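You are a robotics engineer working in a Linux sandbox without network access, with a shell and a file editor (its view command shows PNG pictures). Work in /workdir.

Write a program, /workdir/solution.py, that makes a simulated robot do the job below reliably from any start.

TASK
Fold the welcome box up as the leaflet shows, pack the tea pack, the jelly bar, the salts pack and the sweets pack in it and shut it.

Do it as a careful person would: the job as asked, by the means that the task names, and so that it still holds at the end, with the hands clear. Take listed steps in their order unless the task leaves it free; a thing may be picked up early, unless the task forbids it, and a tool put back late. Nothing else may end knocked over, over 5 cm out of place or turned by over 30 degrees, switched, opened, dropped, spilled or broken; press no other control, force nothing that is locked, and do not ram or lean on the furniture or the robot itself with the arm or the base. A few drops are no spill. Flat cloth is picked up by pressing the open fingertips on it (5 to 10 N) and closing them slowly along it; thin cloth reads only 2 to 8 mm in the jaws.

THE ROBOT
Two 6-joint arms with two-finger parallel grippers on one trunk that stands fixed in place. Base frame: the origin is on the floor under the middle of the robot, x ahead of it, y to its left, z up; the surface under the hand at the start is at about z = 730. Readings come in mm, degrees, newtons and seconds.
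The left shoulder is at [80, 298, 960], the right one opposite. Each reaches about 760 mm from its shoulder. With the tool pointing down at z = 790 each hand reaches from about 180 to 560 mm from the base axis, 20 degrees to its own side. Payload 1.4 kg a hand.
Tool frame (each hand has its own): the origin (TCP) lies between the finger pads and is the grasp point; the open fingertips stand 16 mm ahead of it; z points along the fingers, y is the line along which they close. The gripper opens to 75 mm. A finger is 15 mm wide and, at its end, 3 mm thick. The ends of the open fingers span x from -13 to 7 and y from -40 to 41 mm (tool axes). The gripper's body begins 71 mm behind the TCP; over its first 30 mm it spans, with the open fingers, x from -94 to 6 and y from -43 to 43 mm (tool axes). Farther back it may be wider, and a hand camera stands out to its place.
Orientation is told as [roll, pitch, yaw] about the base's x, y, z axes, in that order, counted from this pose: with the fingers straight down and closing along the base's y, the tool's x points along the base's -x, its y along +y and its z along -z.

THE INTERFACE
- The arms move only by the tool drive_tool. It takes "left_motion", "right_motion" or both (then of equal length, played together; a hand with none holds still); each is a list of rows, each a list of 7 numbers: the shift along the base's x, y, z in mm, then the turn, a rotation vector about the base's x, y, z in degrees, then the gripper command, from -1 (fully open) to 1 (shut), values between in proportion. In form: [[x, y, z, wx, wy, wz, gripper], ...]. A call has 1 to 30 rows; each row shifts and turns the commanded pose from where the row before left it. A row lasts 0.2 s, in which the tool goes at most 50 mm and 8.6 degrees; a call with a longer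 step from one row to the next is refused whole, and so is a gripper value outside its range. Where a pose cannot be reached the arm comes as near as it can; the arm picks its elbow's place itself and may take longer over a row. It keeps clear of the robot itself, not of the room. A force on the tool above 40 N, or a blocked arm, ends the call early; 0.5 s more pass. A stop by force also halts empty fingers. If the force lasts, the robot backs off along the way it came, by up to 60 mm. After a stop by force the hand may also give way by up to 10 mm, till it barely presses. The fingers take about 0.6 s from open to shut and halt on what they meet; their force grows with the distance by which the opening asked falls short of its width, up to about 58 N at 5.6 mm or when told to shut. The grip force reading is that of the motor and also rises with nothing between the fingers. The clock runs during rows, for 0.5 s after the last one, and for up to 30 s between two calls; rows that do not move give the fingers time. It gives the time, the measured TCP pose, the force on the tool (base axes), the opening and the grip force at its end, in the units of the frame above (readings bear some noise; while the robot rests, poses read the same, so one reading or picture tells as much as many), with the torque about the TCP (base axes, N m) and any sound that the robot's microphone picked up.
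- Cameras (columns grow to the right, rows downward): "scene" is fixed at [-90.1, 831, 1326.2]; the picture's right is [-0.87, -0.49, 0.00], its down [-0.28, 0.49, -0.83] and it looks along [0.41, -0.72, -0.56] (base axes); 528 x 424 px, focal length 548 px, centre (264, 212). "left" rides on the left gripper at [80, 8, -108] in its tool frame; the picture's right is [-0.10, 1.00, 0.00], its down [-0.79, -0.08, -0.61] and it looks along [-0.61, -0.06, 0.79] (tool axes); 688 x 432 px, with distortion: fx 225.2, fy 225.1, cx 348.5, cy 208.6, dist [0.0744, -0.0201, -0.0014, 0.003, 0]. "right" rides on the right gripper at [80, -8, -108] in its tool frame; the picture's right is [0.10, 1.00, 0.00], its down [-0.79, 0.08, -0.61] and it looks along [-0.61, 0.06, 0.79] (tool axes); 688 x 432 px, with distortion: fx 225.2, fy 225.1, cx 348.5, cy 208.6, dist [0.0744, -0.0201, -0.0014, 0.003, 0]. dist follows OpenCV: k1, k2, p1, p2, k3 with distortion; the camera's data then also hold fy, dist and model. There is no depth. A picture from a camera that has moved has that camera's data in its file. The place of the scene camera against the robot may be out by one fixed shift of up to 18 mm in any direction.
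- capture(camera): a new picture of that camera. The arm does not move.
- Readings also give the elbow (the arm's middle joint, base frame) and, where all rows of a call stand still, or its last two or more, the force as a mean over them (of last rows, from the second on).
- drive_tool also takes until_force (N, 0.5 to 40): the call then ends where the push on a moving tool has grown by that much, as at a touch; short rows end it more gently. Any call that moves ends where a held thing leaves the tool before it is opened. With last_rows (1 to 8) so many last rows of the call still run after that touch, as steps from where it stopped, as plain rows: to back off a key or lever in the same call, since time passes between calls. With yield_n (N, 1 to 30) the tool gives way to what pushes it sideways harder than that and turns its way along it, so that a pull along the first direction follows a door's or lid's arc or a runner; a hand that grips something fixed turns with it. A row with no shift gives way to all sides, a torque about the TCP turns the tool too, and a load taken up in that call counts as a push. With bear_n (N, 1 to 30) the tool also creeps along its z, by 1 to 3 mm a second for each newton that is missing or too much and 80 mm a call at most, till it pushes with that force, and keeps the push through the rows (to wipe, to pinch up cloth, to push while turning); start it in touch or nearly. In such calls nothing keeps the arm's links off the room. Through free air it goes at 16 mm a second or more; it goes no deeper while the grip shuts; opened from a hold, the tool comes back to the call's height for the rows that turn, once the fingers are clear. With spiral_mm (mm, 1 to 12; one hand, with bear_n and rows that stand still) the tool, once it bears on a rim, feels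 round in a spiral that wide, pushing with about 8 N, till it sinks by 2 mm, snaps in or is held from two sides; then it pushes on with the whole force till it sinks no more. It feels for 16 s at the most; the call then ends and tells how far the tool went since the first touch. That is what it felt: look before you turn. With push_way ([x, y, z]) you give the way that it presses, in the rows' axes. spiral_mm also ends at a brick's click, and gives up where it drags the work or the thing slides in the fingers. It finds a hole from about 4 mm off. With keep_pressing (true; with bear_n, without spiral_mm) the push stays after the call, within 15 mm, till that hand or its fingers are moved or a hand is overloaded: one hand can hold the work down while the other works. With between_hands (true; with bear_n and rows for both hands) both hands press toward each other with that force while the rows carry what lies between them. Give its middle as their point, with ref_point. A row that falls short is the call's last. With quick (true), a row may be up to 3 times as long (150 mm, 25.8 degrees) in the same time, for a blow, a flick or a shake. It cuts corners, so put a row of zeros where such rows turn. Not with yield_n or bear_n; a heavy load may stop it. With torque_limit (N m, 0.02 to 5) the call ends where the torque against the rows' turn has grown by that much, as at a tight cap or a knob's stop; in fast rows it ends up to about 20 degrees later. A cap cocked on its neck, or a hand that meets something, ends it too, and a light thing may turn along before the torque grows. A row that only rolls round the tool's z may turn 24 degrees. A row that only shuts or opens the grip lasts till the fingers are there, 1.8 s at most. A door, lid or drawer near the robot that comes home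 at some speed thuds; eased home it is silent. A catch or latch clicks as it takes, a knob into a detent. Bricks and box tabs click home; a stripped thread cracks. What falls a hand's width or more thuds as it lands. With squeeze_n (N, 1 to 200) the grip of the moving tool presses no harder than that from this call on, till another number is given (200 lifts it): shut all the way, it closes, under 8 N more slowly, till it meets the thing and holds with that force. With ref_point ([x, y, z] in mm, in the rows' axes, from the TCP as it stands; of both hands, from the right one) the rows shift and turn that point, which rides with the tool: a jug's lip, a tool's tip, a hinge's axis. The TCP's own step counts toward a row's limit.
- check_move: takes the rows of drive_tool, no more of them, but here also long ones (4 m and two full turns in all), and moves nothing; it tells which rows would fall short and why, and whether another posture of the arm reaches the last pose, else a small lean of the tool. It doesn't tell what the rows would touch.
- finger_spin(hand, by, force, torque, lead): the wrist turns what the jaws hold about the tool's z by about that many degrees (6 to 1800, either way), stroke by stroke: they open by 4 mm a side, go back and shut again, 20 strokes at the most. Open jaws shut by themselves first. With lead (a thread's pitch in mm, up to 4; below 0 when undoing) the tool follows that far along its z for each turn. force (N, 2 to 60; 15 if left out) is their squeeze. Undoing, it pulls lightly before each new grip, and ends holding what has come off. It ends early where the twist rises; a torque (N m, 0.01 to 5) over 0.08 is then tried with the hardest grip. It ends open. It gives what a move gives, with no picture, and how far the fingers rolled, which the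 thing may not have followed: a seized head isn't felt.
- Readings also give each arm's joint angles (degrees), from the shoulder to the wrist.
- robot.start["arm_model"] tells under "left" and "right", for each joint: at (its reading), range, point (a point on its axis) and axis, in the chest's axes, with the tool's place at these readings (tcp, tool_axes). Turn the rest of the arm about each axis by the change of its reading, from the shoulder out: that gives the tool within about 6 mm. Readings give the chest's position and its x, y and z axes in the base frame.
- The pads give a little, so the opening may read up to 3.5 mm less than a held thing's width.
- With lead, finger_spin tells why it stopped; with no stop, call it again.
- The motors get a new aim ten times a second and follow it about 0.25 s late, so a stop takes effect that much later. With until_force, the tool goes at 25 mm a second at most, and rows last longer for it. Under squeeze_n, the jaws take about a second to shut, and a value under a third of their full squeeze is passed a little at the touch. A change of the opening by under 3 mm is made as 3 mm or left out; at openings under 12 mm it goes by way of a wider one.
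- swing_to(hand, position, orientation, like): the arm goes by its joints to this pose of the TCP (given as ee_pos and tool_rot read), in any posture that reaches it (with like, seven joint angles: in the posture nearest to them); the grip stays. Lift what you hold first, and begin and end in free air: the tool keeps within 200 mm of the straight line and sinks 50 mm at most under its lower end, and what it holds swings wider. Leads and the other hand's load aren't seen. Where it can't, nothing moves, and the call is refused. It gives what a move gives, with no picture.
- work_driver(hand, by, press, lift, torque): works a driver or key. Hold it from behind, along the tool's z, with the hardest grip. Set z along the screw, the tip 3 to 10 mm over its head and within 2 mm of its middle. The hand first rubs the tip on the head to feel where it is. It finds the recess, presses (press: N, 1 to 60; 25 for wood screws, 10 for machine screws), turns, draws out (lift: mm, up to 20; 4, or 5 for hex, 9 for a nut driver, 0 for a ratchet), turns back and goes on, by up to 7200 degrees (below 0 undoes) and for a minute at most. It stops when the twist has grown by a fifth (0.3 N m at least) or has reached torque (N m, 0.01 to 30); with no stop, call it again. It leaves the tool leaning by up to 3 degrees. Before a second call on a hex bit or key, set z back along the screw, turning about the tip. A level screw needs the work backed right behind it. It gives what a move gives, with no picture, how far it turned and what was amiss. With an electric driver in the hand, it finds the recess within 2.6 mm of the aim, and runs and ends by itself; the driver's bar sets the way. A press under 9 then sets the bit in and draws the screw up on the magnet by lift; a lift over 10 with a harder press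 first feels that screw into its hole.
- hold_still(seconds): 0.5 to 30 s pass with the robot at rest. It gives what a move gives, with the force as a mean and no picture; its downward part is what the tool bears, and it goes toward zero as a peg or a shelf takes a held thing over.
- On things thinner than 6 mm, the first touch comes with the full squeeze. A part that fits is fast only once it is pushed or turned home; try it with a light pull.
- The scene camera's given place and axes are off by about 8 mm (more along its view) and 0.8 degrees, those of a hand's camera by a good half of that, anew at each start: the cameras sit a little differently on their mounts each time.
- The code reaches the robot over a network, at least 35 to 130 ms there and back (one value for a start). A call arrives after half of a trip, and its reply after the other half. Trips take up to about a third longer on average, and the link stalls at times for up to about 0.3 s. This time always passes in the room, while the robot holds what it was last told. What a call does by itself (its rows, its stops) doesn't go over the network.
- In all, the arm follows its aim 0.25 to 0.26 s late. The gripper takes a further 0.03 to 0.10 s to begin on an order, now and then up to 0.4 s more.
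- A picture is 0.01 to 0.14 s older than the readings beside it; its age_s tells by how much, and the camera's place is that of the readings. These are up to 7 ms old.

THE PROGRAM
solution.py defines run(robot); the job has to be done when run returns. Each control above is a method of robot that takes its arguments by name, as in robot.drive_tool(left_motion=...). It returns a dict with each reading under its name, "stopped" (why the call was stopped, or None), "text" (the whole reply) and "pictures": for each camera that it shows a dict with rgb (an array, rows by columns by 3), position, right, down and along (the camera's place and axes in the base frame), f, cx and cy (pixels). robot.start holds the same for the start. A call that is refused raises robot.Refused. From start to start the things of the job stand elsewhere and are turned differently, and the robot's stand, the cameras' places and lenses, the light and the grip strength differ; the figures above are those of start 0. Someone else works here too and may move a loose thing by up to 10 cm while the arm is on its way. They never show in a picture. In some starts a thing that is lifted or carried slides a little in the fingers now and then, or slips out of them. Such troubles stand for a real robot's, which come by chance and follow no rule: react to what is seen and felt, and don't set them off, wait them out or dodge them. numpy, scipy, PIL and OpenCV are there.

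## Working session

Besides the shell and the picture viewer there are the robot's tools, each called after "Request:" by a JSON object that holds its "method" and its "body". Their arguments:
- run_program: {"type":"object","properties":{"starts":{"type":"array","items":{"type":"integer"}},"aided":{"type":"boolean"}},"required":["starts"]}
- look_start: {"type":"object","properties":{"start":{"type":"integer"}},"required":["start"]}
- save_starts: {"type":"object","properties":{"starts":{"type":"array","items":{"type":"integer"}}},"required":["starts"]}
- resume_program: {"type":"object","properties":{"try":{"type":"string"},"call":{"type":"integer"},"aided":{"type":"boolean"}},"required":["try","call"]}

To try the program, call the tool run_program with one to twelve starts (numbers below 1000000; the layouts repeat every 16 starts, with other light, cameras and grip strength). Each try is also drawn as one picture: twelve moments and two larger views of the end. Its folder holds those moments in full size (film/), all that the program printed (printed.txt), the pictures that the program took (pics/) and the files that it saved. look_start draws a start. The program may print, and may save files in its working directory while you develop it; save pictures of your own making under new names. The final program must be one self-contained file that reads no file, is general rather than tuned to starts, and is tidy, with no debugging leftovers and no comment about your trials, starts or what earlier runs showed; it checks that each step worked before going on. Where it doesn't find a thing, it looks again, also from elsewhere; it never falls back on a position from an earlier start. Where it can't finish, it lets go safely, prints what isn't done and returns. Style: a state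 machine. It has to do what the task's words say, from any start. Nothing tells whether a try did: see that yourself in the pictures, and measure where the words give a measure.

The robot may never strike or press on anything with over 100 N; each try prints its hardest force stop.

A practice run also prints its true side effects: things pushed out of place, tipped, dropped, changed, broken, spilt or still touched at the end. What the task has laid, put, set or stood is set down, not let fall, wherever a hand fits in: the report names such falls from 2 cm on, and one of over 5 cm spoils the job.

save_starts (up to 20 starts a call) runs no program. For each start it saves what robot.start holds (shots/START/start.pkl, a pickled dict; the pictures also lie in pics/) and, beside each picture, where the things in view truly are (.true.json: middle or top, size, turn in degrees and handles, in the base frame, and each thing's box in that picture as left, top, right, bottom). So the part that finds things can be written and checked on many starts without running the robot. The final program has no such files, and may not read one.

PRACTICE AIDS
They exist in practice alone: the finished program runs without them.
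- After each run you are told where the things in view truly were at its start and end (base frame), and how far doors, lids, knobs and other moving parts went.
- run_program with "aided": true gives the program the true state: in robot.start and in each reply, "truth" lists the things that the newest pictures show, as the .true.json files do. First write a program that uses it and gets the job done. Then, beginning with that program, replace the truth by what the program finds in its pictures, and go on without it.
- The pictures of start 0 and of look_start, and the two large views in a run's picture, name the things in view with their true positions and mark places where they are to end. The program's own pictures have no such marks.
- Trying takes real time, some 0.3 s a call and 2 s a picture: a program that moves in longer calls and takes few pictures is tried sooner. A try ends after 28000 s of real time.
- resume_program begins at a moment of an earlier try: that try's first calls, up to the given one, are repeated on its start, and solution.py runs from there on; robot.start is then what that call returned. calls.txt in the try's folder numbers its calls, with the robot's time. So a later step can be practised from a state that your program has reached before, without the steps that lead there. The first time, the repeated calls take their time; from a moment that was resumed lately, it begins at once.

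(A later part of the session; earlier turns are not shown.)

```bash
cd /workdir; cat src/a_geometry.py src/b_carton.py src/d_motion.py
```

```text
import re
from collections import Counter
from enum import Enum
from itertools import pairwise, product

import cv2
import numpy as np
from scipy import ndimage
from scipy.optimize import least_squares
from scipy.spatial.distance import cdist
from scipy.spatial.transform import Rotation

LEFT, RIGHT = 1, -1
SIDES = (LEFT, RIGHT)
FRONT, BACK = -1, 1
NAME = {LEFT: "left", RIGHT: "right"}
X, Y, Z = np.eye(3)
TABLE = 730.0
TOOL_DOWN = np.diag([-1.0, 1.0, -1.0])


class Trouble(Exception):
    """The job can't be finished."""


class Interrupted(Exception):
    """A step went wrong and has to be begun anew."""


# ----------------------------------------------------------------------------- geometry

def vec(*values):
    return np.array(values, float)


def sind(angle):
    return np.sin(np.radians(angle))


def cosd(angle):
    return np.cos(np.radians(angle))


def wrap(angle, period=360.0):
    return (angle + period / 2) % period - period / 2


def turn(vector):
    """Rotation matrix of a rotation vector in degrees."""
    return cv2.Rodrigues(np.radians(np.asarray(vector, float)))[0]


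def turn_vector(matrix):
    return Rotation.from_matrix(matrix).as_rotvec(degrees=True)


def attitude(yaw=0.0, pitch=0.0, ahead=0.0, out=0.0):
    """Axes of the left tool: pitched toward its camera, turned by yaw, then leaning to +x and +y."""
    return turn((-out, ahead, 0)) @ turn(yaw * Z) @ turn(-pitch * Y) @ TOOL_DOWN


# ----------------------------------------------------------------------------- arm

JOINTS = [0, 1, 3, 4, 5, 6]
STRAIGHTEST = 36    # with the elbow straighter than this, its reading can't be trusted
OPEN = 75.0
TIP, MID, HEEL = vec(6.5, 0, 14.5), vec(-1, 0, 14.5), vec(-8.5, 0, 14.5)    # across the end of a finger
PAD, SEEN_TIP, CAMERA = vec(-1, 0, 11), vec(7, 0, 12.5), vec(80, 0, -108)
STIFFNESS = np.radians(vec(80, 80, 80, 10, 10, 10)) * 1000


class Arm:
    """Kinematics of one arm, its latest readings and what it was last told."""

    def __init__(self, side, start):
        self.side, self.name = side, NAME[side]
        model, chest = start["arm_model"][self.name], np.array(start["chest position"])
        self.zero = np.array(model["at"])[JOINTS]
        self.limits = np.array(model["range"], float)[JOINTS]
        self.limits[2, 0] = STRAIGHTEST
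        self.points = np.array(model["point"])[JOINTS] + chest
        axes = np.array(model["axis"])[JOINTS]
        self.axes = axes / np.linalg.norm(axes, axis=1)[:, None]
        self.home = np.array(model["tcp"]) + chest
        self.home_axes = Rotation.from_matrix(np.array(model["tool_axes"]).T).as_matrix()
        self.read(start)
        self.told, self.told_width = self.pose, self.width

    def read(self, reply):
        self.joints = np.array(reply[self.name + "_joint angles"])[JOINTS]
        angles = Rotation.from_euler("xyz", reply[self.name + "_tool_rot"], degrees=True)
        self.pose = np.array(reply[self.name + "_ee_pos"]), angles.as_matrix() @ TOOL_DOWN
        self.force = np.array(reply[self.name + "_contact_force"])
        self.width = reply[self.name + "_gripper_width"]

    def chain(self, joints):
        """TCP, tool axes, and the axis and a point of each joint."""
        frame, shift, axes, points = np.eye(3), np.zeros(3), [], []
        for axis, point, angle in zip(self.axes, self.points, joints - self.zero):
            axes.append(frame @ axis)
            points.append(frame @ point + shift)
            frame = frame @ turn(axis * angle)
            shift = points[-1] - frame @ point
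        return frame @ self.home + shift, frame @ self.home_axes, np.array(axes), np.array(points)

    def solve(self, tcp, frame, joints):
        """Joint angles for a pose, from a nearby guess, and how far they miss it."""
        weight = vec(1, 1, 1, 3, 3, 3)
        for _ in range(40):
            at, at_frame, axes, points = self.chain(joints)
            miss = np.r_[tcp - at, turn_vector(frame @ at_frame.T)] * weight
            if np.abs(miss).max() < 0.1:
                break
            jac = np.vstack([np.radians(np.cross(axes, at - points)).T, axes.T]) * weight[:, None]
            step = np.linalg.solve(jac.T @ jac + 0.05 * np.eye(6), jac.T @ miss)
            joints = np.clip(joints + step * min(1, 20 / np.abs(step).max()), *self.limits.T)
        return joints, np.linalg.norm(miss)

    def sag_levers(self, joints):
        """Level distance (in units of 100 mm) of the hand's weight from each joint's axis."""
        tcp, frame, axes, points = self.chain(joints)
        return np.sum(np.cross(tcp + frame @ vec(-35, 0, -110) - points, -Z) * axes, axis=1) / 100


# ----------------------------------------------------------------------------- the carton

CARD = 1.6
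BASE_X, BASE_Y, WALL = 56.0, 93.0, 57.0


def both_halves(half):
    return half + [(x, -y) for x, y in reversed(half)]


def die_line():
    """name: (parent, point on its crease, direction away from the crease, outline), all as lying flat.

    The carton's frame lies in the middle of its base, x toward the lid and y to the left.
    """
    panels = {
        "base": (None, None, None, both_halves([(-56, 93), (56, 93)])),
        "front": ("base", (-56, 0), -X, both_halves([(-112.7, 11), (-112.7, 90.5), (-56, 90.5)])),
        "back": ("base", (56, 0), X, both_halves([(56, 90.5), (113, 90.5)])),
        "lid": ("back", (113, 0), X, both_halves([(113, 85), (222.6, 85)])),
        "tuck": ("lid", (222.6, 0), X, both_halves([(222.6, 80.3), (255, 80.3), (265, 77.6), (272.6, 70), (275.3, 60)])),
    }
    ear = [(58, 90.5), (61, 140.5), (95.7, 140.5), (109.7, 116), (111.7, 90.5)]
    for side in SIDES:
        for name, parent, crease, outline in (
            ("front ear", "front", 90.5, [(-x, y) for x, y in ear]),
            ("back ear", "back", 90.5, ear),
            ("wing", "lid", 85, [(116, 85), (117, 92), (121, 100), (128, 109), (140, 119.5), (161, 132.8),
                                 (202.3, 132.8), (219, 85)]),
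            ("outer", "base", 93, [(-56, 93), (-56, 150), (56, 150), (56, 93)]),
            ("top", ("outer", side), 150, [(-53, 150), (-53, 155), (53, 155), (53, 150)]),
            ("inner", ("top", side), 155, [(-53, 155), (-50, 209), (-18, 209), (18, 209), (50, 209), (53, 155)]),
        ):
            panels[name, side] = (parent, (0, side * crease), side * Y, [(x, side * y) for x, y in outline])
    return panels


PANELS = die_line()
CREASES = [name for name in PANELS if name != "base"]
OUTLINES = [np.array([(*corner, 0) for corner in panel[3]], float) for panel in PANELS.values()]
OUTLINE_SPANS = list(pairwise(np.cumsum([0] + [len(outline) for outline in OUTLINES])))


def lineage(name):
    return [] if name == "base" else lineage(PANELS[name][0]) + [name]


def fold(place, angles):
    """Frame (axes, origin) of each panel, for a carton at place = (x, y, z, yaw)."""
    frames = {"base": (turn(place[3] * Z), place[:3])}
    for name, angle in zip(CREASES, angles):
        parent, point, away, _ = PANELS[name]
        axes, origin = frames[parent]
        point, bend = vec(*point, 0), turn(vec(away[1], -away[0], 0) * angle)
        frames[name] = axes @ bend, origin + axes @ (point - bend @ point)
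    return frames


def crease_line(frames, name):
    _, point, away, _ = PANELS[name]
    axes, origin = frames[name]
    return axes @ np.cross(away, Z), origin + axes @ vec(*point, 0)


def edge_samples(step=4.0):
    """Points along all edges: their panel, place, outward direction, and whether the edge is a cut one."""
    rows = []
    for index, (name, (_, _, _, outline)) in enumerate(PANELS.items()):
        corners = np.array(outline, float)
        for a, b in zip(corners, np.roll(corners, -1, axis=0)):
            length = np.linalg.norm(b - a)
            along = (b - a) / length
            normal = vec(along[1], -along[0])
            normal *= np.sign(normal @ (a - corners.mean(axis=0)))
            for distance in np.arange(2.5, length - 2.4, step):
                point = a + along * distance
                if name == "front" and point[0] < -100 and abs(point[1]) < 13:
                    continue
                if name[0] == "inner" and abs(point[1]) > 208 and 16 < abs(point[0]) < 41:
                    continue
                rows.append((index, *point, *normal, 0))
    for x in (-37, -33, -29, -25, -21, 21, 25, 29, 33, 37):
        for side in SIDES:
            rows += [(0, x, side * 85, 0, side, 1), (0, x, side * 89.5, 0, -side, 1)]
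    rows = np.array(rows)
    flat = np.zeros(len(rows))
    return rows[:, 0].astype(int), np.c_[rows[:, 1:3], flat], np.c_[rows[:, 3:5], flat], rows[:, 5] > 0


EDGE_PANEL, EDGE_POINT, EDGE_NORMAL, EDGE_SLOT = edge_samples()
MOVED_BY = np.array([[crease in lineage(name) for crease in CREASES] for name in PANELS])


def first_hit(frames, eye, points, skip=None):
    """How far along the rays from eye to points the nearest panel lies (1 = at the point, inf = none)."""
    nearest = np.full(len(points), np.inf)
    for index, (name, (_, _, _, outline)) in enumerate(PANELS.items()):
        axes, origin = frames[name]
        start, rays = (eye - origin) @ axes, (points - eye) @ axes
        share = -start[2] / np.where(np.abs(rays[:, 2]) < 1e-9, 1e-9, rays[:, 2])
        spots = start[:2] + rays[:, :2] * share[:, None]
        corners = np.array(outline, float)
        sides = np.roll(corners, -1, axis=0) - corners
        offsets = spots[:, None] - corners
        sense = sides[:, 0] * offsets[..., 1] - sides[:, 1] * offsets[..., 0]
        inside = ((sense >= 0).all(axis=1) | (sense <= 0).all(axis=1)) & (share > 0)
        if skip is not None:
            inside &= skip != index
        nearest = np.where(inside, np.minimum(nearest, share), nearest)
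    return nearest


# ----------------------------------------------------------------------------- moving

MIRROR = np.diag([1.0, -1.0, 1.0])
ROW_TIME, CALL_ROWS = 0.2, 30
TOUCH_SPEED = 40


class Goal:
    """Where a point of the tool (its anchor) truly is to be, and the force that it is to press with there."""

    def __init__(self, point, frame, width, anchor=TIP, push=(0, 0, 0)):
        self.point, self.frame, self.width = np.array(point, float), frame, width
        self.anchor, self.push = np.array(anchor, float), np.array(push, float)

    @property
    def tcp(self):
        return self.point - self.frame @ self.anchor

    def shifted(self, by=(0, 0, 0), width=None, push=(0, 0, 0)):
        return Goal(self.point + by, self.frame, self.width if width is None else width, self.anchor, push)


class Hands:
    """Moves the arms to goals and keeps the belief up to date."""

    def __init__(self, robot):
        self.robot = robot
        self.arms = {side: Arm(side, robot.start) for side in SIDES}
        self.belief = Belief(self.arms)
        self.balance, self.clicks = {}, 0
        self.goal = {side: self.here(side) for side in SIDES}

    def here(self, side, anchor=TIP):
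        tcp, frame = self.belief.true_pose(side)
        return Goal(tcp + frame @ anchor, frame, self.arms[side].told_width, anchor)

    def at(self, side, point, frame, width, finger=0, push=(0, 0, 0), anchor=TIP):
        """A goal in the carton's frame (z from the table), given for the left hand and mirrored for the right."""
        place, flip = self.belief.place, np.eye(3) if side == LEFT else MIRROR
        axes = turn(place[3] * Z) @ flip
        return Goal(place[:3] + axes @ point - CARD / 2 * Z, axes @ frame @ flip, width,
                    flip @ (anchor + finger * width / 2 * Y), axes @ push)

    def local(self, side, point):
        """The inverse of at, for a point."""
        place = self.belief.place
        return (point - place[:3] + CARD / 2 * Z) @ turn(place[3] * Z) * vec(1, side, 1)

    def plan(self, side, goals, margin=0):
        """The poses that the arm has to be told for these goals, and the worst miss among them."""
        arm, poses, worst = self.arms[side], [], 0.0
        joints = arm.joints
        for goal in goals:
            true, miss = arm.solve(goal.tcp, goal.frame, joints)
            joints = true - self.belief.joint_error(side, true - self.belief.joint_error(side, true))
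            _, _, axes, pivots = arm.chain(true)
            told = joints + np.cross(axes, goal.point - pivots) @ goal.push / STIFFNESS
            worst = max(worst, miss + 3 * np.abs(told - np.clip(told, *(arm.limits + (margin, -margin)).T)).max())
            poses.append((*arm.chain(told)[:2], goal.width))
        return poses, worst

    def reaches(self, side, *goals):
        """Whether the arm can go through these goals with its joints off their stops and clear of the trunk."""
        poses, miss = self.plan(side, goals, margin=3)
        cameras = [goal.tcp + goal.frame @ CAMERA for goal in goals]
        if miss > 1 or any(x < 200 and z < TABLE + 135 for x, _, z in cameras):
            return False
        rows = [[*(b[0] - a[0]), *turn_vector(b[1] @ a[1].T), -1] for a, b in pairwise([self.arms[side].told] + poses)]
        return "every row is in reach" in self.robot.check_move(**{NAME[side] + "_motion": np.array(rows).tolist()})["text"]

    def move(self, paths, speed=180.0, spin=42.0, rest=0, persist=3, **options):
        """Play paths = {side: goal or goals} at one speed, or one for each goal; paths of equal length keep in step."""
        paths = {side: path if isinstance(path, list) else [path] for side, path in paths.items()}
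        legs = {}
        for side, path in paths.items():
            poses, arm = self.plan(side, path)[0], self.arms[side]
            legs[side] = [(b[0] - a[0], turn_vector(b[1] @ a[1].T), a[2], b[2])
                          for a, b in zip([(*arm.told, arm.told_width)] + poses, poses)]
        counts = {side: [int(np.ceil(max(np.linalg.norm(leg[0]) / pace, np.linalg.norm(leg[1]) / spin,
                                         abs(leg[3] - leg[2]) / 125, 0.01) / ROW_TIME))
                         for leg, pace in zip(legs[side], np.broadcast_to(speed, len(legs[side])))] for side in paths}
        if len({len(path) for path in paths.values()}) == 1:
            counts = dict.fromkeys(paths, np.max(list(counts.values()), axis=0))
        rows = {side: [[*(shift / count), *(rotation / count), 1 - 2 * np.clip(width / OPEN, 0, 1)]
                       for (shift, rotation, first, last), count in zip(legs[side], counts[side])
                       for width in np.linspace(first, last, count + 1)[1:]] for side in paths}
        length = max(map(len, rows.values())) + rest
        for side in paths:
            rows[side] += [[0.0] * 6 + rows[side][-1][6:]] * (length - len(rows[side]))
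            self.goal[side] = paths[side][-1]
        for first in range(0, length, CALL_ROWS):
            if self.drive({side: rows[side][first:first + CALL_ROWS] for side in paths}, options):
                continue
            if not (self.let_slip and persist):
                raise Interrupted(self.stop or "a pose was out of reach")
            row = first + int(re.search(r"row (\d+)", self.let_slip).group(1))
            self.press_again([side for side in SIDES if side not in paths])
            left = {side: path[min(np.searchsorted(np.cumsum(counts[side]), row), len(path) - 1):]
                    for side, path in paths.items()}
            return self.move(left, np.min(speed), spin, rest, persist - 1, **options)

    def press_again(self, sides):
        """A stop takes the push off a hand that holds the carton down."""
        for side in sides:
            goal = self.goal[side]
            if np.linalg.norm(goal.push) > 1:
                self.move({side: goal}, speed=100)

    def drive(self, rows, options):
        """One call of drive_tool; False if it was stopped or fell short."""
        motions = {NAME[side] + "_motion": np.array(rows[side], float).tolist() for side in rows}
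        reply = self.note(self.robot.drive_tool(**motions, **options))
        self.stop = reply["stopped"]
        self.let_slip = reply["stopped"] if "left the tool" in (reply["stopped"] or "") else None
        short = "hand out of reach" in reply["text"]
        for side, arm in self.arms.items():
            for row in rows.get(side, []):
                arm.told = arm.told[0] + row[:3], turn(row[3:6]) @ arm.told[1]
                arm.told_width = (1 - row[6]) * OPEN / 2
            if self.stop:
                arm.told = arm.pose
        if short or self.stop and not self.let_slip:
            for side in rows:
                self.regain(side)
        return not (short or self.stop)

    def note(self, reply):
        for arm in self.arms.values():
            arm.read(reply)
        self.reply = reply
        self.clicks += str(reply.get("heard", "")).count("click")
        return reply

    def wait(self, seconds):
        self.note(self.robot.hold_still(seconds=seconds))

    def regain(self, side):
        """After a stop the commanded pose is unknown: come free, and give the arm its pose anew."""
        arm = self.arms[side]
        if arm.width > 0.5 and not self.laden(side):
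            arm.told_width = min(OPEN, arm.width + 45)
        rows = [[*(-step * arm.pose[1][:, 2]), 0, 0, 0, 1 - 2 * arm.told_width / OPEN] for step in (0, 0, 0, 10, 10)]
        self.note(self.robot.drive_tool(**{arm.name + "_motion": np.array(rows).tolist()}))
        arm.told = arm.pose
        try:
            self.note(self.robot.swing_to(hand=arm.name, position=self.reply[arm.name + "_ee_pos"],
                                          orientation=self.reply[arm.name + "_tool_rot"],
                                          like=self.reply[arm.name + "_joint angles"]))
        except self.robot.Refused:
            pass
        self.goal[side] = self.here(side)

    def laden(self, side):
        """Whether the fingers are shut on something as thick as a pack."""
        return self.arms[side].told_width < 1 and self.arms[side].width > 24

    def miss(self, side):
        """Where the anchor of the latest goal truly is, from that goal."""
        return self.here(side, self.goal[side].anchor).point - self.goal[side].point

    def settle(self, side, tolerance=1.5):
        """Make up for what friction in the joints has left of the way."""
        goal, extra = self.goal[side], np.zeros(3)
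        for _ in range(2):
            miss = self.miss(side)
            if np.linalg.norm(miss) < tolerance:
                break
            extra -= miss
            self.move({side: goal.shifted(extra)})
            self.goal[side] = goal

    def press_on(self, side, direction, tolerance=1.5):
        """Carry on until the anchor has got to its goal along this direction (carton's frame)."""
        goal, way, extra = self.goal[side], self.at(side, Z, TOOL_DOWN, 0, push=direction).push, 0
        for _ in range(2):
            short = -self.miss(side) @ way
            if short < tolerance:
                break
            extra += short
            self.move({side: goal.shifted(extra * way, push=goal.push)}, speed=60)
            self.goal[side] = goal

    def point(self, side):
        """Where the anchor of the latest goal is in the carton's frame."""
        return self.local(side, self.here(side, self.goal[side].anchor).point)

    def picture(self, side):
        data = self.robot.capture(camera=NAME[side])["pictures"][NAME[side]]
        picture = Picture(data, side, self.balance.get(side))
        self.belief.aim(picture)
        return picture

    def look(self, side):
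        """Take a picture and learn from it where the hand and the carton are; Interrupted if it isn't there."""
        picture, belief = self.picture(side), self.belief
        belief.loosen(1, 0.4)
        before = belief.state.copy(), belief.cov.copy()
        agree, total = belief.fit(picture)
        if total > 60 and agree < 0.25 * total:
            belief.state, belief.cov = before
            if not belief.review([picture]):
                raise Interrupted("the carton isn't where it was")
        self.learn(picture)
        return picture

    def review(self, pictures, creases=(), places=None, needed=0.3):
        if not self.belief.review(pictures, creases, places, needed):
            return False
        for picture in pictures:
            self.learn(picture)
        return True

    def learn(self, picture):
        """The fingertips tell how the camera sits on the hand, the carton's base tells its colour cast."""
        side, belief = picture.side, self.belief
        if self.arms[side].width > 40:
            belief.fit_fingertips(picture)
            belief.aim(picture)
        floor = np.array(list(product(range(-45, 46, 10), range(-75, 76, 10), [0])))
        floor = floor @ turn(belief.place[3] * Z).T + belief.place[:3]
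        pixels = picture.project(floor[picture.shows(floor) & ~belief.behind_hands(picture, floor)])
        if side not in self.balance and len(pixels) > 30:
            gains = BROWN / np.median([sample(picture.raw[..., k], pixels) for k in range(3)], axis=1)
            self.balance[side] = gains / gains[1]
```

```bash
cd /workdir; cat src/f_hold.py src/g_walls.py
```

```text
# ----------------------------------------------------------------------------- holding and dragging the carton

HOME = vec(364, 0, 0)
BASE_SPOTS = both_halves([(-10, 47)])
SIDE_SPOTS = both_halves([(-10, 185), (10, 180), (-10, 170)])
FLAT_SPOTS = SIDE_SPOTS + both_halves([(0, 120), (-85, 105), (-88, 45), (0, 70), (85, 110), (170, 60), (245, 40)])


def parked(hands, side, width=60):
    return hands.at(side, (-35, 240, 130), attitude(0, 5), width)


def beside(hands, side, width=0):
    return hands.at(side, (-28, 185, 135), attitude(-80, 12), width)


def park(hands, *sides):
    hands.move({side: parked(hands, side) for side in sides})


def hold_down(hands, side, spot=(-15, 28), force=15, ahead=0, out=8, drift=0):
    """Press on the base with the shut fingers."""
    def pose(z, push=(0, 0, 0)):
        return hands.at(side, (*spot, z), attitude(-90, 25, ahead, out), 0, push=push)

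    hands.move({side: [beside(hands, side), pose(110)]})
    hands.look(side)
    hands.move({side: pose(20)}, speed=130)
    hands.move({side: pose(-8)}, speed=TOUCH_SPEED)
    hands.move({side: pose(CARD, (0, drift, -force))}, speed=130)


def let_go(hands, side):
    goal = hands.goal[side]
    hands.move({side: [goal.shifted(), goal.shifted(105 * Z)]}, speed=120)
    hands.move({side: [beside(hands, side, 40), parked(hands, side)]})


def carry(hands, target, steps):
    """Move the believed carton step by step to target = (x, y, yaw), yielding the share of the way."""
    start = hands.belief.place[[0, 1, 3]]
    for share in np.arange(1, steps + 1) / steps:
        hands.belief.place[[0, 1, 3]] = start + (target - start) * share
        yield share


def slide(hands, target, spots, force=8):
    """Press on two of these spots of the carton, as far apart as can be, and slide it toward target = (x, y, yaw)."""
    belief, start = hands.belief, hands.belief.place[[0, 1, 3]]
    twist = wrap(target[2] - start[2])
    twist = 0 if abs(twist) > 40 and np.linalg.norm(target[:2] - start[:2]) > 45 else np.clip(twist, -50, 50)
    end = vec(*target[:2], start[2] + twist)
    middle = (start + end) / 2

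    def pose(side, place, z, hold):
        spot, yaw, pitch = hold
        frame = attitude(side * yaw + (place[2] - middle[2]) / 2, pitch, 0, side * 8)
        return Goal(vec(*place[:2], TABLE + z) + turn(place[2] * Z) @ vec(*spot, 0), frame, 0)

    def dragging(side, place, hold):
        way = pose(side, end, 1, hold).point - pose(side, start, 1, hold).point
        return pose(side, place, 1, hold).shifted(push=force * (0.45 * way / max(np.linalg.norm(way), 5) - Z))

    def choose(side):
        outward = {spot: side * (turn(middle[2] * Z) @ vec(*spot, 0))[1] for spot in spots}
        for spot in sorted((spot for spot in spots if outward[spot] > 25), key=outward.get, reverse=True):
            for hold in ((spot, *way) for way in ((0, 22), (0, 8), (-15, 38), (-80, 20))):
                path = [pose(side, start, 100, hold), pose(side, start, -15, hold), dragging(side, end, hold)]
                if hands.reaches(side, *path[:2]) and hands.reaches(side, path[0], path[2].shifted(-12 * X, push=path[2].push)):
                    return hold
        raise Trouble("the carton is out of reach")

    holds = {side: choose(side) for side in SIDES}
    hands.move({side: pose(side, start, 110, holds[side]) for side in SIDES})
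    for side in SIDES:
        hands.look(side)
    start = belief.place[[0, 1, 3]]
    hands.move({side: pose(side, start, 22, holds[side]) for side in SIDES})
    hands.move({side: [pose(side, start, -12, holds[side]), pose(side, start, 1, holds[side]).shifted(push=-force * Z)]
                for side in SIDES}, speed=(TOUCH_SPEED, 80))
    first_miss, paths = {side: hands.miss(side) for side in SIDES}, {side: [] for side in SIDES}
    for _ in carry(hands, end, 3):
        for side in SIDES:
            paths[side].append(dragging(side, belief.place[[0, 1, 3]], holds[side]))
    hands.move(paths, speed=80, rest=1)
    ends = {side: paths[side][-1] for side in SIDES}
    lag = {side: (first_miss[side] - hands.miss(side)) * (1, 1, 0) for side in SIDES}
    hands.move({side: ends[side].shifted(1.5 * lag[side], push=ends[side].push) for side in SIDES}, speed=80, rest=1)
    hands.move({side: [hands.here(side).shifted(), hands.here(side).shifted(110 * Z)] for side in SIDES}, speed=140)


def shove(hands, target):
    """Take the carton between both hands, by its locked side walls, and slide it to target = (x, y, yaw)."""
    def pose(side, off=0, z=24, push=0):
        return hands.at(side, (-2, BASE_Y + 3 + off, z), attitude(0, 22, 0, 35), 0, 0, -push * Y, MID)

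    hands.move({side: pose(side, 70, 70) for side in SIDES})
    for side in SIDES:
        hands.look(side)
    hands.move({side: [pose(side, 20), pose(side), pose(side, push=3)] for side in SIDES}, speed=80)
    steps = [{side: pose(side, push=3) for side in SIDES} for _ in carry(hands, target, 3)]
    hands.move({side: [step[side] for step in steps] for side in SIDES}, speed=70, spin=20, rest=1)
    hands.move({side: [pose(side), pose(side, 70, 50)] for side in SIDES}, speed=100)


# ----------------------------------------------------------------------------- front wall, back wall and ears

WALL_NAME = {FRONT: "front", BACK: "back"}
EAR_NAME = {FRONT: "front ear", BACK: "back ear"}


def at_edge(hands, side, edge, width, inward, z, pitch, lean, push=0, press=0, yaw=0, anchor=TIP):
    """The outer finger at the edge of a flat panel, pushing inward and pressing down."""
    point = vec(edge[0] + TIP[0] - anchor[0], edge[1] - inward, z)
    return hands.at(side, point, attitude(yaw, pitch, 0, lean), width, 1, (0, -push, -press), anchor)


def pry_up(hands, side, edge, width, push):
    """Lift a cut edge off the table with the heel of a finger, then slip the finger's tip under it.

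    The edge slides off the heel if it is lifted far, so heights count from where the table is felt; that is returned.
    """
    def heel(inward, z, pitch=-6, push=0, press=0, yaw=-10):
        return at_edge(hands, side, edge, width, inward, floor + z, pitch, 5, push, press, yaw, HEEL)

    floor = 0
    hands.move({side: heel(-40, 95, 5)})
    for _ in range(3):
        hands.move({side: heel(-10, 30)})
        hands.look(side)
        hands.move({side: [heel(-10, 0), heel(-9, 0, press=3)]}, speed=TOUCH_SPEED)
        floor = np.clip(hands.point(side)[2] + 1, -5, 4)
        hands.move({side: heel(1, 0, -6, push, 2)}, speed=60, rest=1)
        hands.press_on(side, -Y, 0.5)
        floor = np.clip(hands.point(side)[2] + 1, -5, 4)
        hands.move({side: heel(1, 0, -6, push, 0.5)})
        hands.move({side: [heel(0, 2, -6, push), heel(0, 6, 10, push), heel(0, 7.5, 25, push)]}, speed=60)
        if hands.point(side)[1] > edge[1] - 18:
            tip = at_edge(hands, side, edge, width, 0, floor, 25, 8, push, 1.5, 4)
            hands.move({side: [heel(0, 7.5, 25, push, yaw=4), tip]}, speed=60)
        if hands.point(side)[1] > edge[1] - 20:
            return floor
        hands.move({side: hands.here(side).shifted(25 * Z)})
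    raise Interrupted("the finger doesn't catch the edge")


def wall_axes(end, angle):
    """Directions up a wall and away from its inner face."""
    return vec(end * cosd(angle), 0, sind(angle)), vec(-end * sind(angle), 0, cosd(angle))


def on_ear(hands, side, end, wall, ear, slant, width=0, sense=1, back=0, press=0, lift=0, finger=0, spot=(30, 17)):
    """The fingers on either face of an ear, slanting from its tip toward its wall's top."""
    up, inward = wall_axes(end, wall)
    along = Y * cosd(ear) + inward * sind(ear)
    z, x = -(cosd(slant) * along + sind(slant) * up), sense * (sind(slant) * along - cosd(slant) * up)
    point = vec(BASE_X * end, 90.5, CARD / 2) + spot[0] * up + spot[1] * along - back * z
    return hands.at(side, point, np.array([x, np.cross(z, x), z]).T, width, finger, lift * inward - press * Z, MID)


def lift_by_ear(hands, side, end, slant):
    """Pinch the ear of a flat wall and lift that wall to 42 degrees, while the other hand holds the base."""
    hold_down(hands, -side, *(((-30, 35), 17, -10, 10, 1.5) if end == BACK else ((-25, 35), 17, 0, 10)))
    edge, first_slant = (67 if end == BACK else -91, 140.5), 0 if end == BACK else 25
    floor = min(pry_up(hands, side, edge, 60, 5), 0)
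    keys = (3, 1, 15, 30, 3, 0.5), (15, 3, 5 + first_slant / 3, 57, 2), (27, 4, first_slant, 57, 1)
    hands.move({side: [at_edge(hands, side, edge, 60, inward, floor + z, *more) for inward, z, *more in keys]}, speed=70)

    def pose(wall, width, **more):
        return on_ear(hands, side, end, wall, 33, np.interp(wall, (0, 42), (first_slant, slant)), width, end, **more)

    hands.move({side: [pose(0, width, finger=end) for width in (45, 30, 15, 4)]}, speed=25, rest=1)
    hands.move({side: [pose(wall, 4, lift=0.5 + wall / 13) for wall in (10, 20, 30, 42)]}, speed=60, rest=2)
    hands.move({side: [pose(42, 0, lift=3.5), pose(42, 0)]}, speed=60)
    let_go(hands, -side)
    hands.move({-side: parked(hands, -side).shifted(-side * 45 * Y)})


def pinch_ear(hands, side, end, wall, ear):
    """Pinch the ear of a wall that is part way up."""
    hands.move({side: on_ear(hands, side, end, wall, ear, 44, 50, back=70)})
    hands.look(side)
    hands.move({side: on_ear(hands, side, end, wall, ear, 44, 50)}, speed=80)
    hands.move({side: [on_ear(hands, side, end, wall, ear, 44, width) for width in (30, 15, 0)]}, rest=1)


def bend_over(hands, side, end, wall, ear, bend_place, rest_place):
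    """Bend a wall by its pinched ear as far as it goes, so that it springs back to about upright."""
    def pose(wall, ear=-3, **more):
        return on_ear(hands, side, end, wall, ear, 44, **more)

    for share in carry(hands, bend_place, 3):
        hands.move({side: pose(wall + (100 - wall) * share, np.interp(share, (0, 0.7), (ear, -4)), press=1.5 * share)},
                   speed=80, spin=30)
    hands.move({side: [pose(angle, press=np.interp(angle, (90, 150), (1, 3))) for angle in (113, 126, 139, 152)]},
               speed=80, spin=30)
    hands.wait(4)
    hands.move({side: [pose(angle) for angle in (135, 117, 100)]}, spin=35)
    hands.move({side: [pose(100 - 18 * share) for share in carry(hands, rest_place, 2)]}, speed=80, spin=30)
    hands.move({side: [pose(82, width=30), pose(82, width=30, back=60)]})
    hands.belief.expect(WALL_NAME[end], 80, 7)


def tip_up_front(hands, side):
    """Bend the flat front wall far enough for its ear to be pinched the other way round."""
    def pose(wall, **more):
        return on_ear(hands, side, FRONT, wall, 33, 37, sense=FRONT, **more)

    lift_by_ear(hands, side, FRONT, 37)
    hands.move({side: [pose(42 + 44 * share, press=1.5 * share) for share in carry(hands, vec(385, 0, 0), 3)]},
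               speed=70, spin=30)
    hands.wait(3)
    hands.move({side: [pose(86 - 38 * share) for share in carry(hands, vec(408, 0, 0), 3)]}, spin=30)
    hands.move({side: [pose(48, width=30), pose(48, width=30, back=50)]})
    hands.belief.expect("front", 50, 7)
    hands.belief.expect(("front ear", side), 15, 7)


def fold_ear(hands, side, end, top=146):
    """Sweep an ear inward with the shut fingers, well past square."""
    up, inward = wall_axes(end, hands.belief.angle(WALL_NAME[end]))

    def pose(ear, push=0, above=0, radius=38):
        along, ahead = Y * cosd(ear) + inward * sind(ear), inward * cosd(ear) - Y * sind(ear)
        point = vec(BASE_X * end, 90.5, CARD / 2 + above) + 27 * up + radius * along
        if end == BACK:
            frame = attitude(0, np.interp(ear, (0, 90), (28, 34)), 0, np.interp(ear, (20, 140), (46, 18)))
            return hands.at(side, point - (3 + 4 * abs(cosd(ear))) * ahead, frame, 0, 0, push * ahead, MID)
        frame = attitude(-90, np.interp(ear, (45, 100), (45, 40)), np.interp(ear, (0, 140), (-10, 14)))
        return hands.at(side, point - 4 * ahead, frame, 0, 0, push * ahead, HEEL)

    hands.move({side: pose(-15, 0, 45, 95)})
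    hands.move({side: [pose(-20, 0, 8, 70), pose(-25, 0, 4)]}, speed=80)
    hands.move({side: [pose(ear, 0.3 + ear / 75) for ear in np.linspace(0, top, 9)]}, speed=70)
    hands.press_on(side, inward * cosd(top) - Y * sind(top))
    hands.wait(2)
    away = pose(66, 0, 35, 55).shifted(35 * side * turn(hands.belief.place[3] * Z)[:, 1])
    hands.move({side: [pose(ear) for ear in (119, 93, 66)] + [away]}, speed=100)
    hands.belief.expect((EAR_NAME[end], side), 81, 7)
```

```bash
cd /workdir; cat src/h_sides.py
```

```text
# ----------------------------------------------------------------------------- side walls

def under_side(hands, side, angle, push=0, out=0):
    """The outer finger on the outside of a side wall."""
    ahead = vec(0, -sind(angle), cosd(angle))
    point = vec(-15, BASE_Y + 48 * cosd(angle) + out, 48 * sind(angle)) - 1.5 * ahead
    return hands.at(side, point, attitude(0, 25, 0, np.interp(angle, (25, 90), (54, 30))), 70, 1, push * ahead)


def push_side_up(hands, side):
    """Get a finger under a side wall and push it upright."""
    edge = (-15, 209)
    if hands.belief.angle(("outer", side)) < 7:
        pry_up(hands, side, edge, 70, 4.5)
        keys = (0, 3, 25, 28, 3.5), (6, 5, 25, 54, 2), (45, 6, 25, 54, 1)
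    else:
        keys = (-26, 70, 25, 54), (-16, 25, 25, 54), (-11, 7, 25, 54), (45, 7, 25, 54)
    hands.move({side: [at_edge(hands, side, edge, 70, *key) for key in keys]}, speed=70)
    hands.move({side: [under_side(hands, side, angle, 0.5 + angle / 50) for angle in np.linspace(15, 85, 5)]},
               speed=70, rest=2)


def raise_side(hands, side):
    """Bend a side wall up; it springs back to about 35 degrees."""
    push_side_up(hands, side)
    away = under_side(hands, side, 30, out=85).shifted(70 * Z)
    hands.move({side: [under_side(hands, side, *key) for key in ((55,), (35,), (30, 0, 60))] + [away]}, speed=110)
    hands.belief.expect(("outer", side), 35, 7)


def stand_front(hands, side):
    """With one finger pressing on the base, close the other against the front wall till that is upright."""
    def pose(x, z, width, press=0):
        return hands.at(side, (x, 55, z), attitude(-90, 22, 4), width, 1, (0.2 * press, 0, -press))

    def clear_of_wall(width):
        return min(-4, width - 9 - BASE_X - WALL * cosd(hands.belief.angle("front")))

    hands.move({side: [beside(hands, side, OPEN), pose(clear_of_wall(OPEN), 110, OPEN)]})
    hands.look(side)
    x = clear_of_wall(hands.arms[side].width)
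    hands.move({side: pose(x, 72, OPEN)}, speed=110)
    hands.settle(side, 2.5)
    hands.move({side: pose(x, 20, OPEN)}, speed=110)
    if np.linalg.norm(hands.miss(side)) > 14:
        raise Interrupted("the hand doesn't get down into the carton")
    hands.move({side: pose(x + 3, -8, OPEN)}, speed=TOUCH_SPEED)
    hands.move({side: pose(x + 3, CARD, OPEN, 15)}, speed=130)
    hands.belief.loosen(5, 1)
    hands.belief.expect("front", hands.belief.angle("front"), 4)
    hands.look(side)
    for _ in range(2):
        x = hands.point(side)[0]
        if hands.arms[side].width > x + BASE_X + 0.5:
            hands.move({side: pose(x, CARD, x + BASE_X - 1.5, 15)}, speed=20, rest=2)
    hands.belief.expect("front", 87, 3)


def stand_back(hands, side):
    """Pinch the back ear, pull its wall upright and press the carton down by it."""
    def pose(wall, width=0, ear=84, above=0, press=0):
        up, inward = wall_axes(BACK, wall)
        point = vec(BASE_X, 90.5, above) + 20 * up + 30 * (Y * cosd(ear) + inward * sind(ear))
        return hands.at(side, point, attitude(0, wall - 47), width, 0, (0.2 * press, 0, -press), MID)

    wall = hands.belief.angle("back")
    hands.move({side: pose(wall, 36, above=60).shifted(-25 * X)})
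    hands.look(side)
    wall = hands.belief.angle("back")
    hands.move({side: [pose(wall, 36, above=30), pose(wall, 36)]}, speed=80)
    hands.move({side: pose(wall, 0, 88)}, rest=3, squeeze_n=45)
    if not 0.4 < hands.arms[side].width < 4:
        raise Interrupted("the back ear isn't in the fingers")
    hands.move({side: [pose(angle, 0, 90, press=(angle - 55) / 10) for angle in np.linspace(wall, 88, 4)[1:]]}, speed=50)
    hands.move({side: pose(88, 0, 90, press=13)}, speed=70)
    hands.belief.expect("back", 88, 2)
    hands.belief.expect(("back ear", side), 90, 2)


def release_front(hands, side):
    goal = hands.goal[side]
    hands.move({side: hands.here(side, goal.anchor)}, speed=100)
    spot = hands.point(side)
    hands.move({side: [hands.at(side, spot + vec(-4, 0, z), attitude(-90, 22, 4), 72, 1) for z in (8, 110)]}, speed=120)
    hands.move({side: [beside(hands, side, 70), parked(hands, side)]})
    hands.belief.expect("front", 82, 3)


def release_pinch(hands, side):
    """Take the push off, then open and lift."""
    goal = hands.goal[side].shifted((hands.miss(side)[2] + 1) * Z)
    hands.move({side: goal}, speed=100)
    width = 36 if hands.arms[side].width < 8 else OPEN
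    hands.move({side: goal.shifted(width=width)}, rest=1, squeeze_n=200)
    hands.move({side: goal.shifted(90 * Z - 20 * X, width=width)}, speed=100)
    park(hands, side)


def on_side_wall(hands, side, z, width=0, press=0):
    return hands.at(side, (-18, 90.5, z), attitude(0, 27), width, push=(0.2 * press, 0, -press))


def roll_side(hands, side):
    """The inner finger rolls the inner wall over the ears, while the outer finger backs the outer wall.

    The first of the two creases gives first if the finger presses close to it. It can be bent
    past square only while the outer wall leans away from the ears.
    """
    def way(angle):
        return vec(cosd(angle), sind(angle))

    def on_inner_wall(outer, top, inner, radius, off=1):
        return (vec(BASE_Y, CARD / 2) + WALL * way(outer) + 5 * way(outer + top)
                + radius * way(outer + top + inner) + off * way(outer + top + inner - 90))

    def pose(point, lean, width, push=(0, 0), pitch=25, x=-15):
        return hands.at(side, (x, *point), attitude(0, pitch, 0, lean), width, -1, (0, *push))

    def key(outer, top, inner, radius, lean, push, inward=0, gap=1.5, width=None):
        point = on_inner_wall(outer, top, inner, radius)
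        if width is None:
            width = (gap - (point - (BASE_Y, CARD / 2)) @ way(outer - 90)) / sind(outer + lean)
        return pose(point, lean, width, push * way(outer + top + inner + 90) - (inward, 0))

    if hands.belief.angle(("top", side)) + hands.belief.angle(("inner", side)) > 45:
        push_side_up(hands, side)
        keys = [(86, 20, 50, 16, 34, 0, 2), (80, 42, 60, 14, 30, 1, 1), (68, 68, 62, 15, 32, 5, 0),
                (58, 92, 60, 17, 36, 5.5, -0.5), (74, 70, 58, 20, 28, 2, 1), (90, 65, 58, 24, 16, 2, 2)]
    else:
        hands.move({side: [pose((215, 100), 55, 30, pitch=15, x=0), pose((190, 42), 58, 0, pitch=15, x=0)]})
        hands.move({side: pose(on_inner_wall(36, 0, 0, 19, 14), 58, 0, pitch=20, x=0)}, speed=100)
        hands.move({side: [key(51, 0, 0, 15, 52, 0.3, width=0), key(68, 2, 2, 15, 40, 0.7, width=0),
                           key(74, 2, 2, 15, 34, 0.7, width=30), key(88, 5, 4, 15, 32, 1.6, width=30)]}, speed=70)
        keys = [(91, 14, 8, 15, 30, 4.2, 0, 0, 30), (91, 30, 10, 16, 26, 4.5, 0, 0, 30), (90, 48, 10, 17, 24, 4.4, 0.3, 8),
                (90, 63, 10, 18, 26, 4.2, 0.3, 5), (78, 78, 10, 19, 30, 4, -0.3, 3), (66, 92, 11, 20, 34, 4, -0.7),
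                (58, 102, 11, 20, 36, 4, -0.8), (74, 82, 7, 22, 30, 2.5, 0.3), (90, 70, 8, 24, 26, 2.5, 1),
                (90, 88, 14, 26, 24, 3.8, 0.8), (90, 90, 35, 28, 16, 3.5, 0.5)]
    for step in keys + [(90, 88, 55, 28, 7, 2.8), (90, 88, 72, 28, 0, 2), (90, 88, 84, 28, 0, 1)]:
        hands.move({side: key(*step)}, speed=50)
        if hands.arms[side].force[2] > 13:
            return False
    return True


def pinch_flat(hands, side):
    """Pinch the doubled wall flat; False if it isn't between the fingers."""
    hands.move({side: on_side_wall(hands, side, 26)}, rest=5, squeeze_n=14)
    for _ in range(2):
        if hands.arms[side].width > 7.5:
            hands.move({side: [on_side_wall(hands, side, z, 18) for z in (hands.point(side)[2], 14)]}, speed=60)
            hands.move({side: on_side_wall(hands, side, 14)}, rest=4, squeeze_n=38)
    return 3.5 < hands.arms[side].width < 7.5


def stroke_down(hands, side, *squeezes):
    """Stroke the pinched inner wall down until its tabs click into their slots."""
    for squeeze in squeezes:
        if hands.clicks >= 2:
            break
        if hands.point(side)[2] < 25:
            hands.move({side: [on_side_wall(hands, side, z, 8) for z in (hands.point(side)[2], 32)]}, speed=60)
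        hands.move({side: on_side_wall(hands, side, 30)}, rest=3, squeeze_n=squeeze)
        for z, press in ((26, 0.9 * squeeze), (16, min(1.2 * squeeze, 24))):
            if hands.clicks < 2:
                hands.move({side: on_side_wall(hands, side, z, 0, press)}, speed=60, rest=1)
        hands.move({side: on_side_wall(hands, side, hands.point(side)[2] + 2, 0, 6)}, speed=100)
    return hands.clicks >= 2


def clamp_side_wall(hands, side):
    """Hold the carton down by a locked side wall."""
    hands.move({side: on_side_wall(hands, side, 95, 50)})
    hands.look(side)
    hands.move({side: on_side_wall(hands, side, 22, 40)}, speed=90)
    hands.move({side: on_side_wall(hands, side, 22)}, rest=3, squeeze_n=40)
    hands.move({side: on_side_wall(hands, side, hands.point(side)[2], 0, 14)}, speed=80)
```

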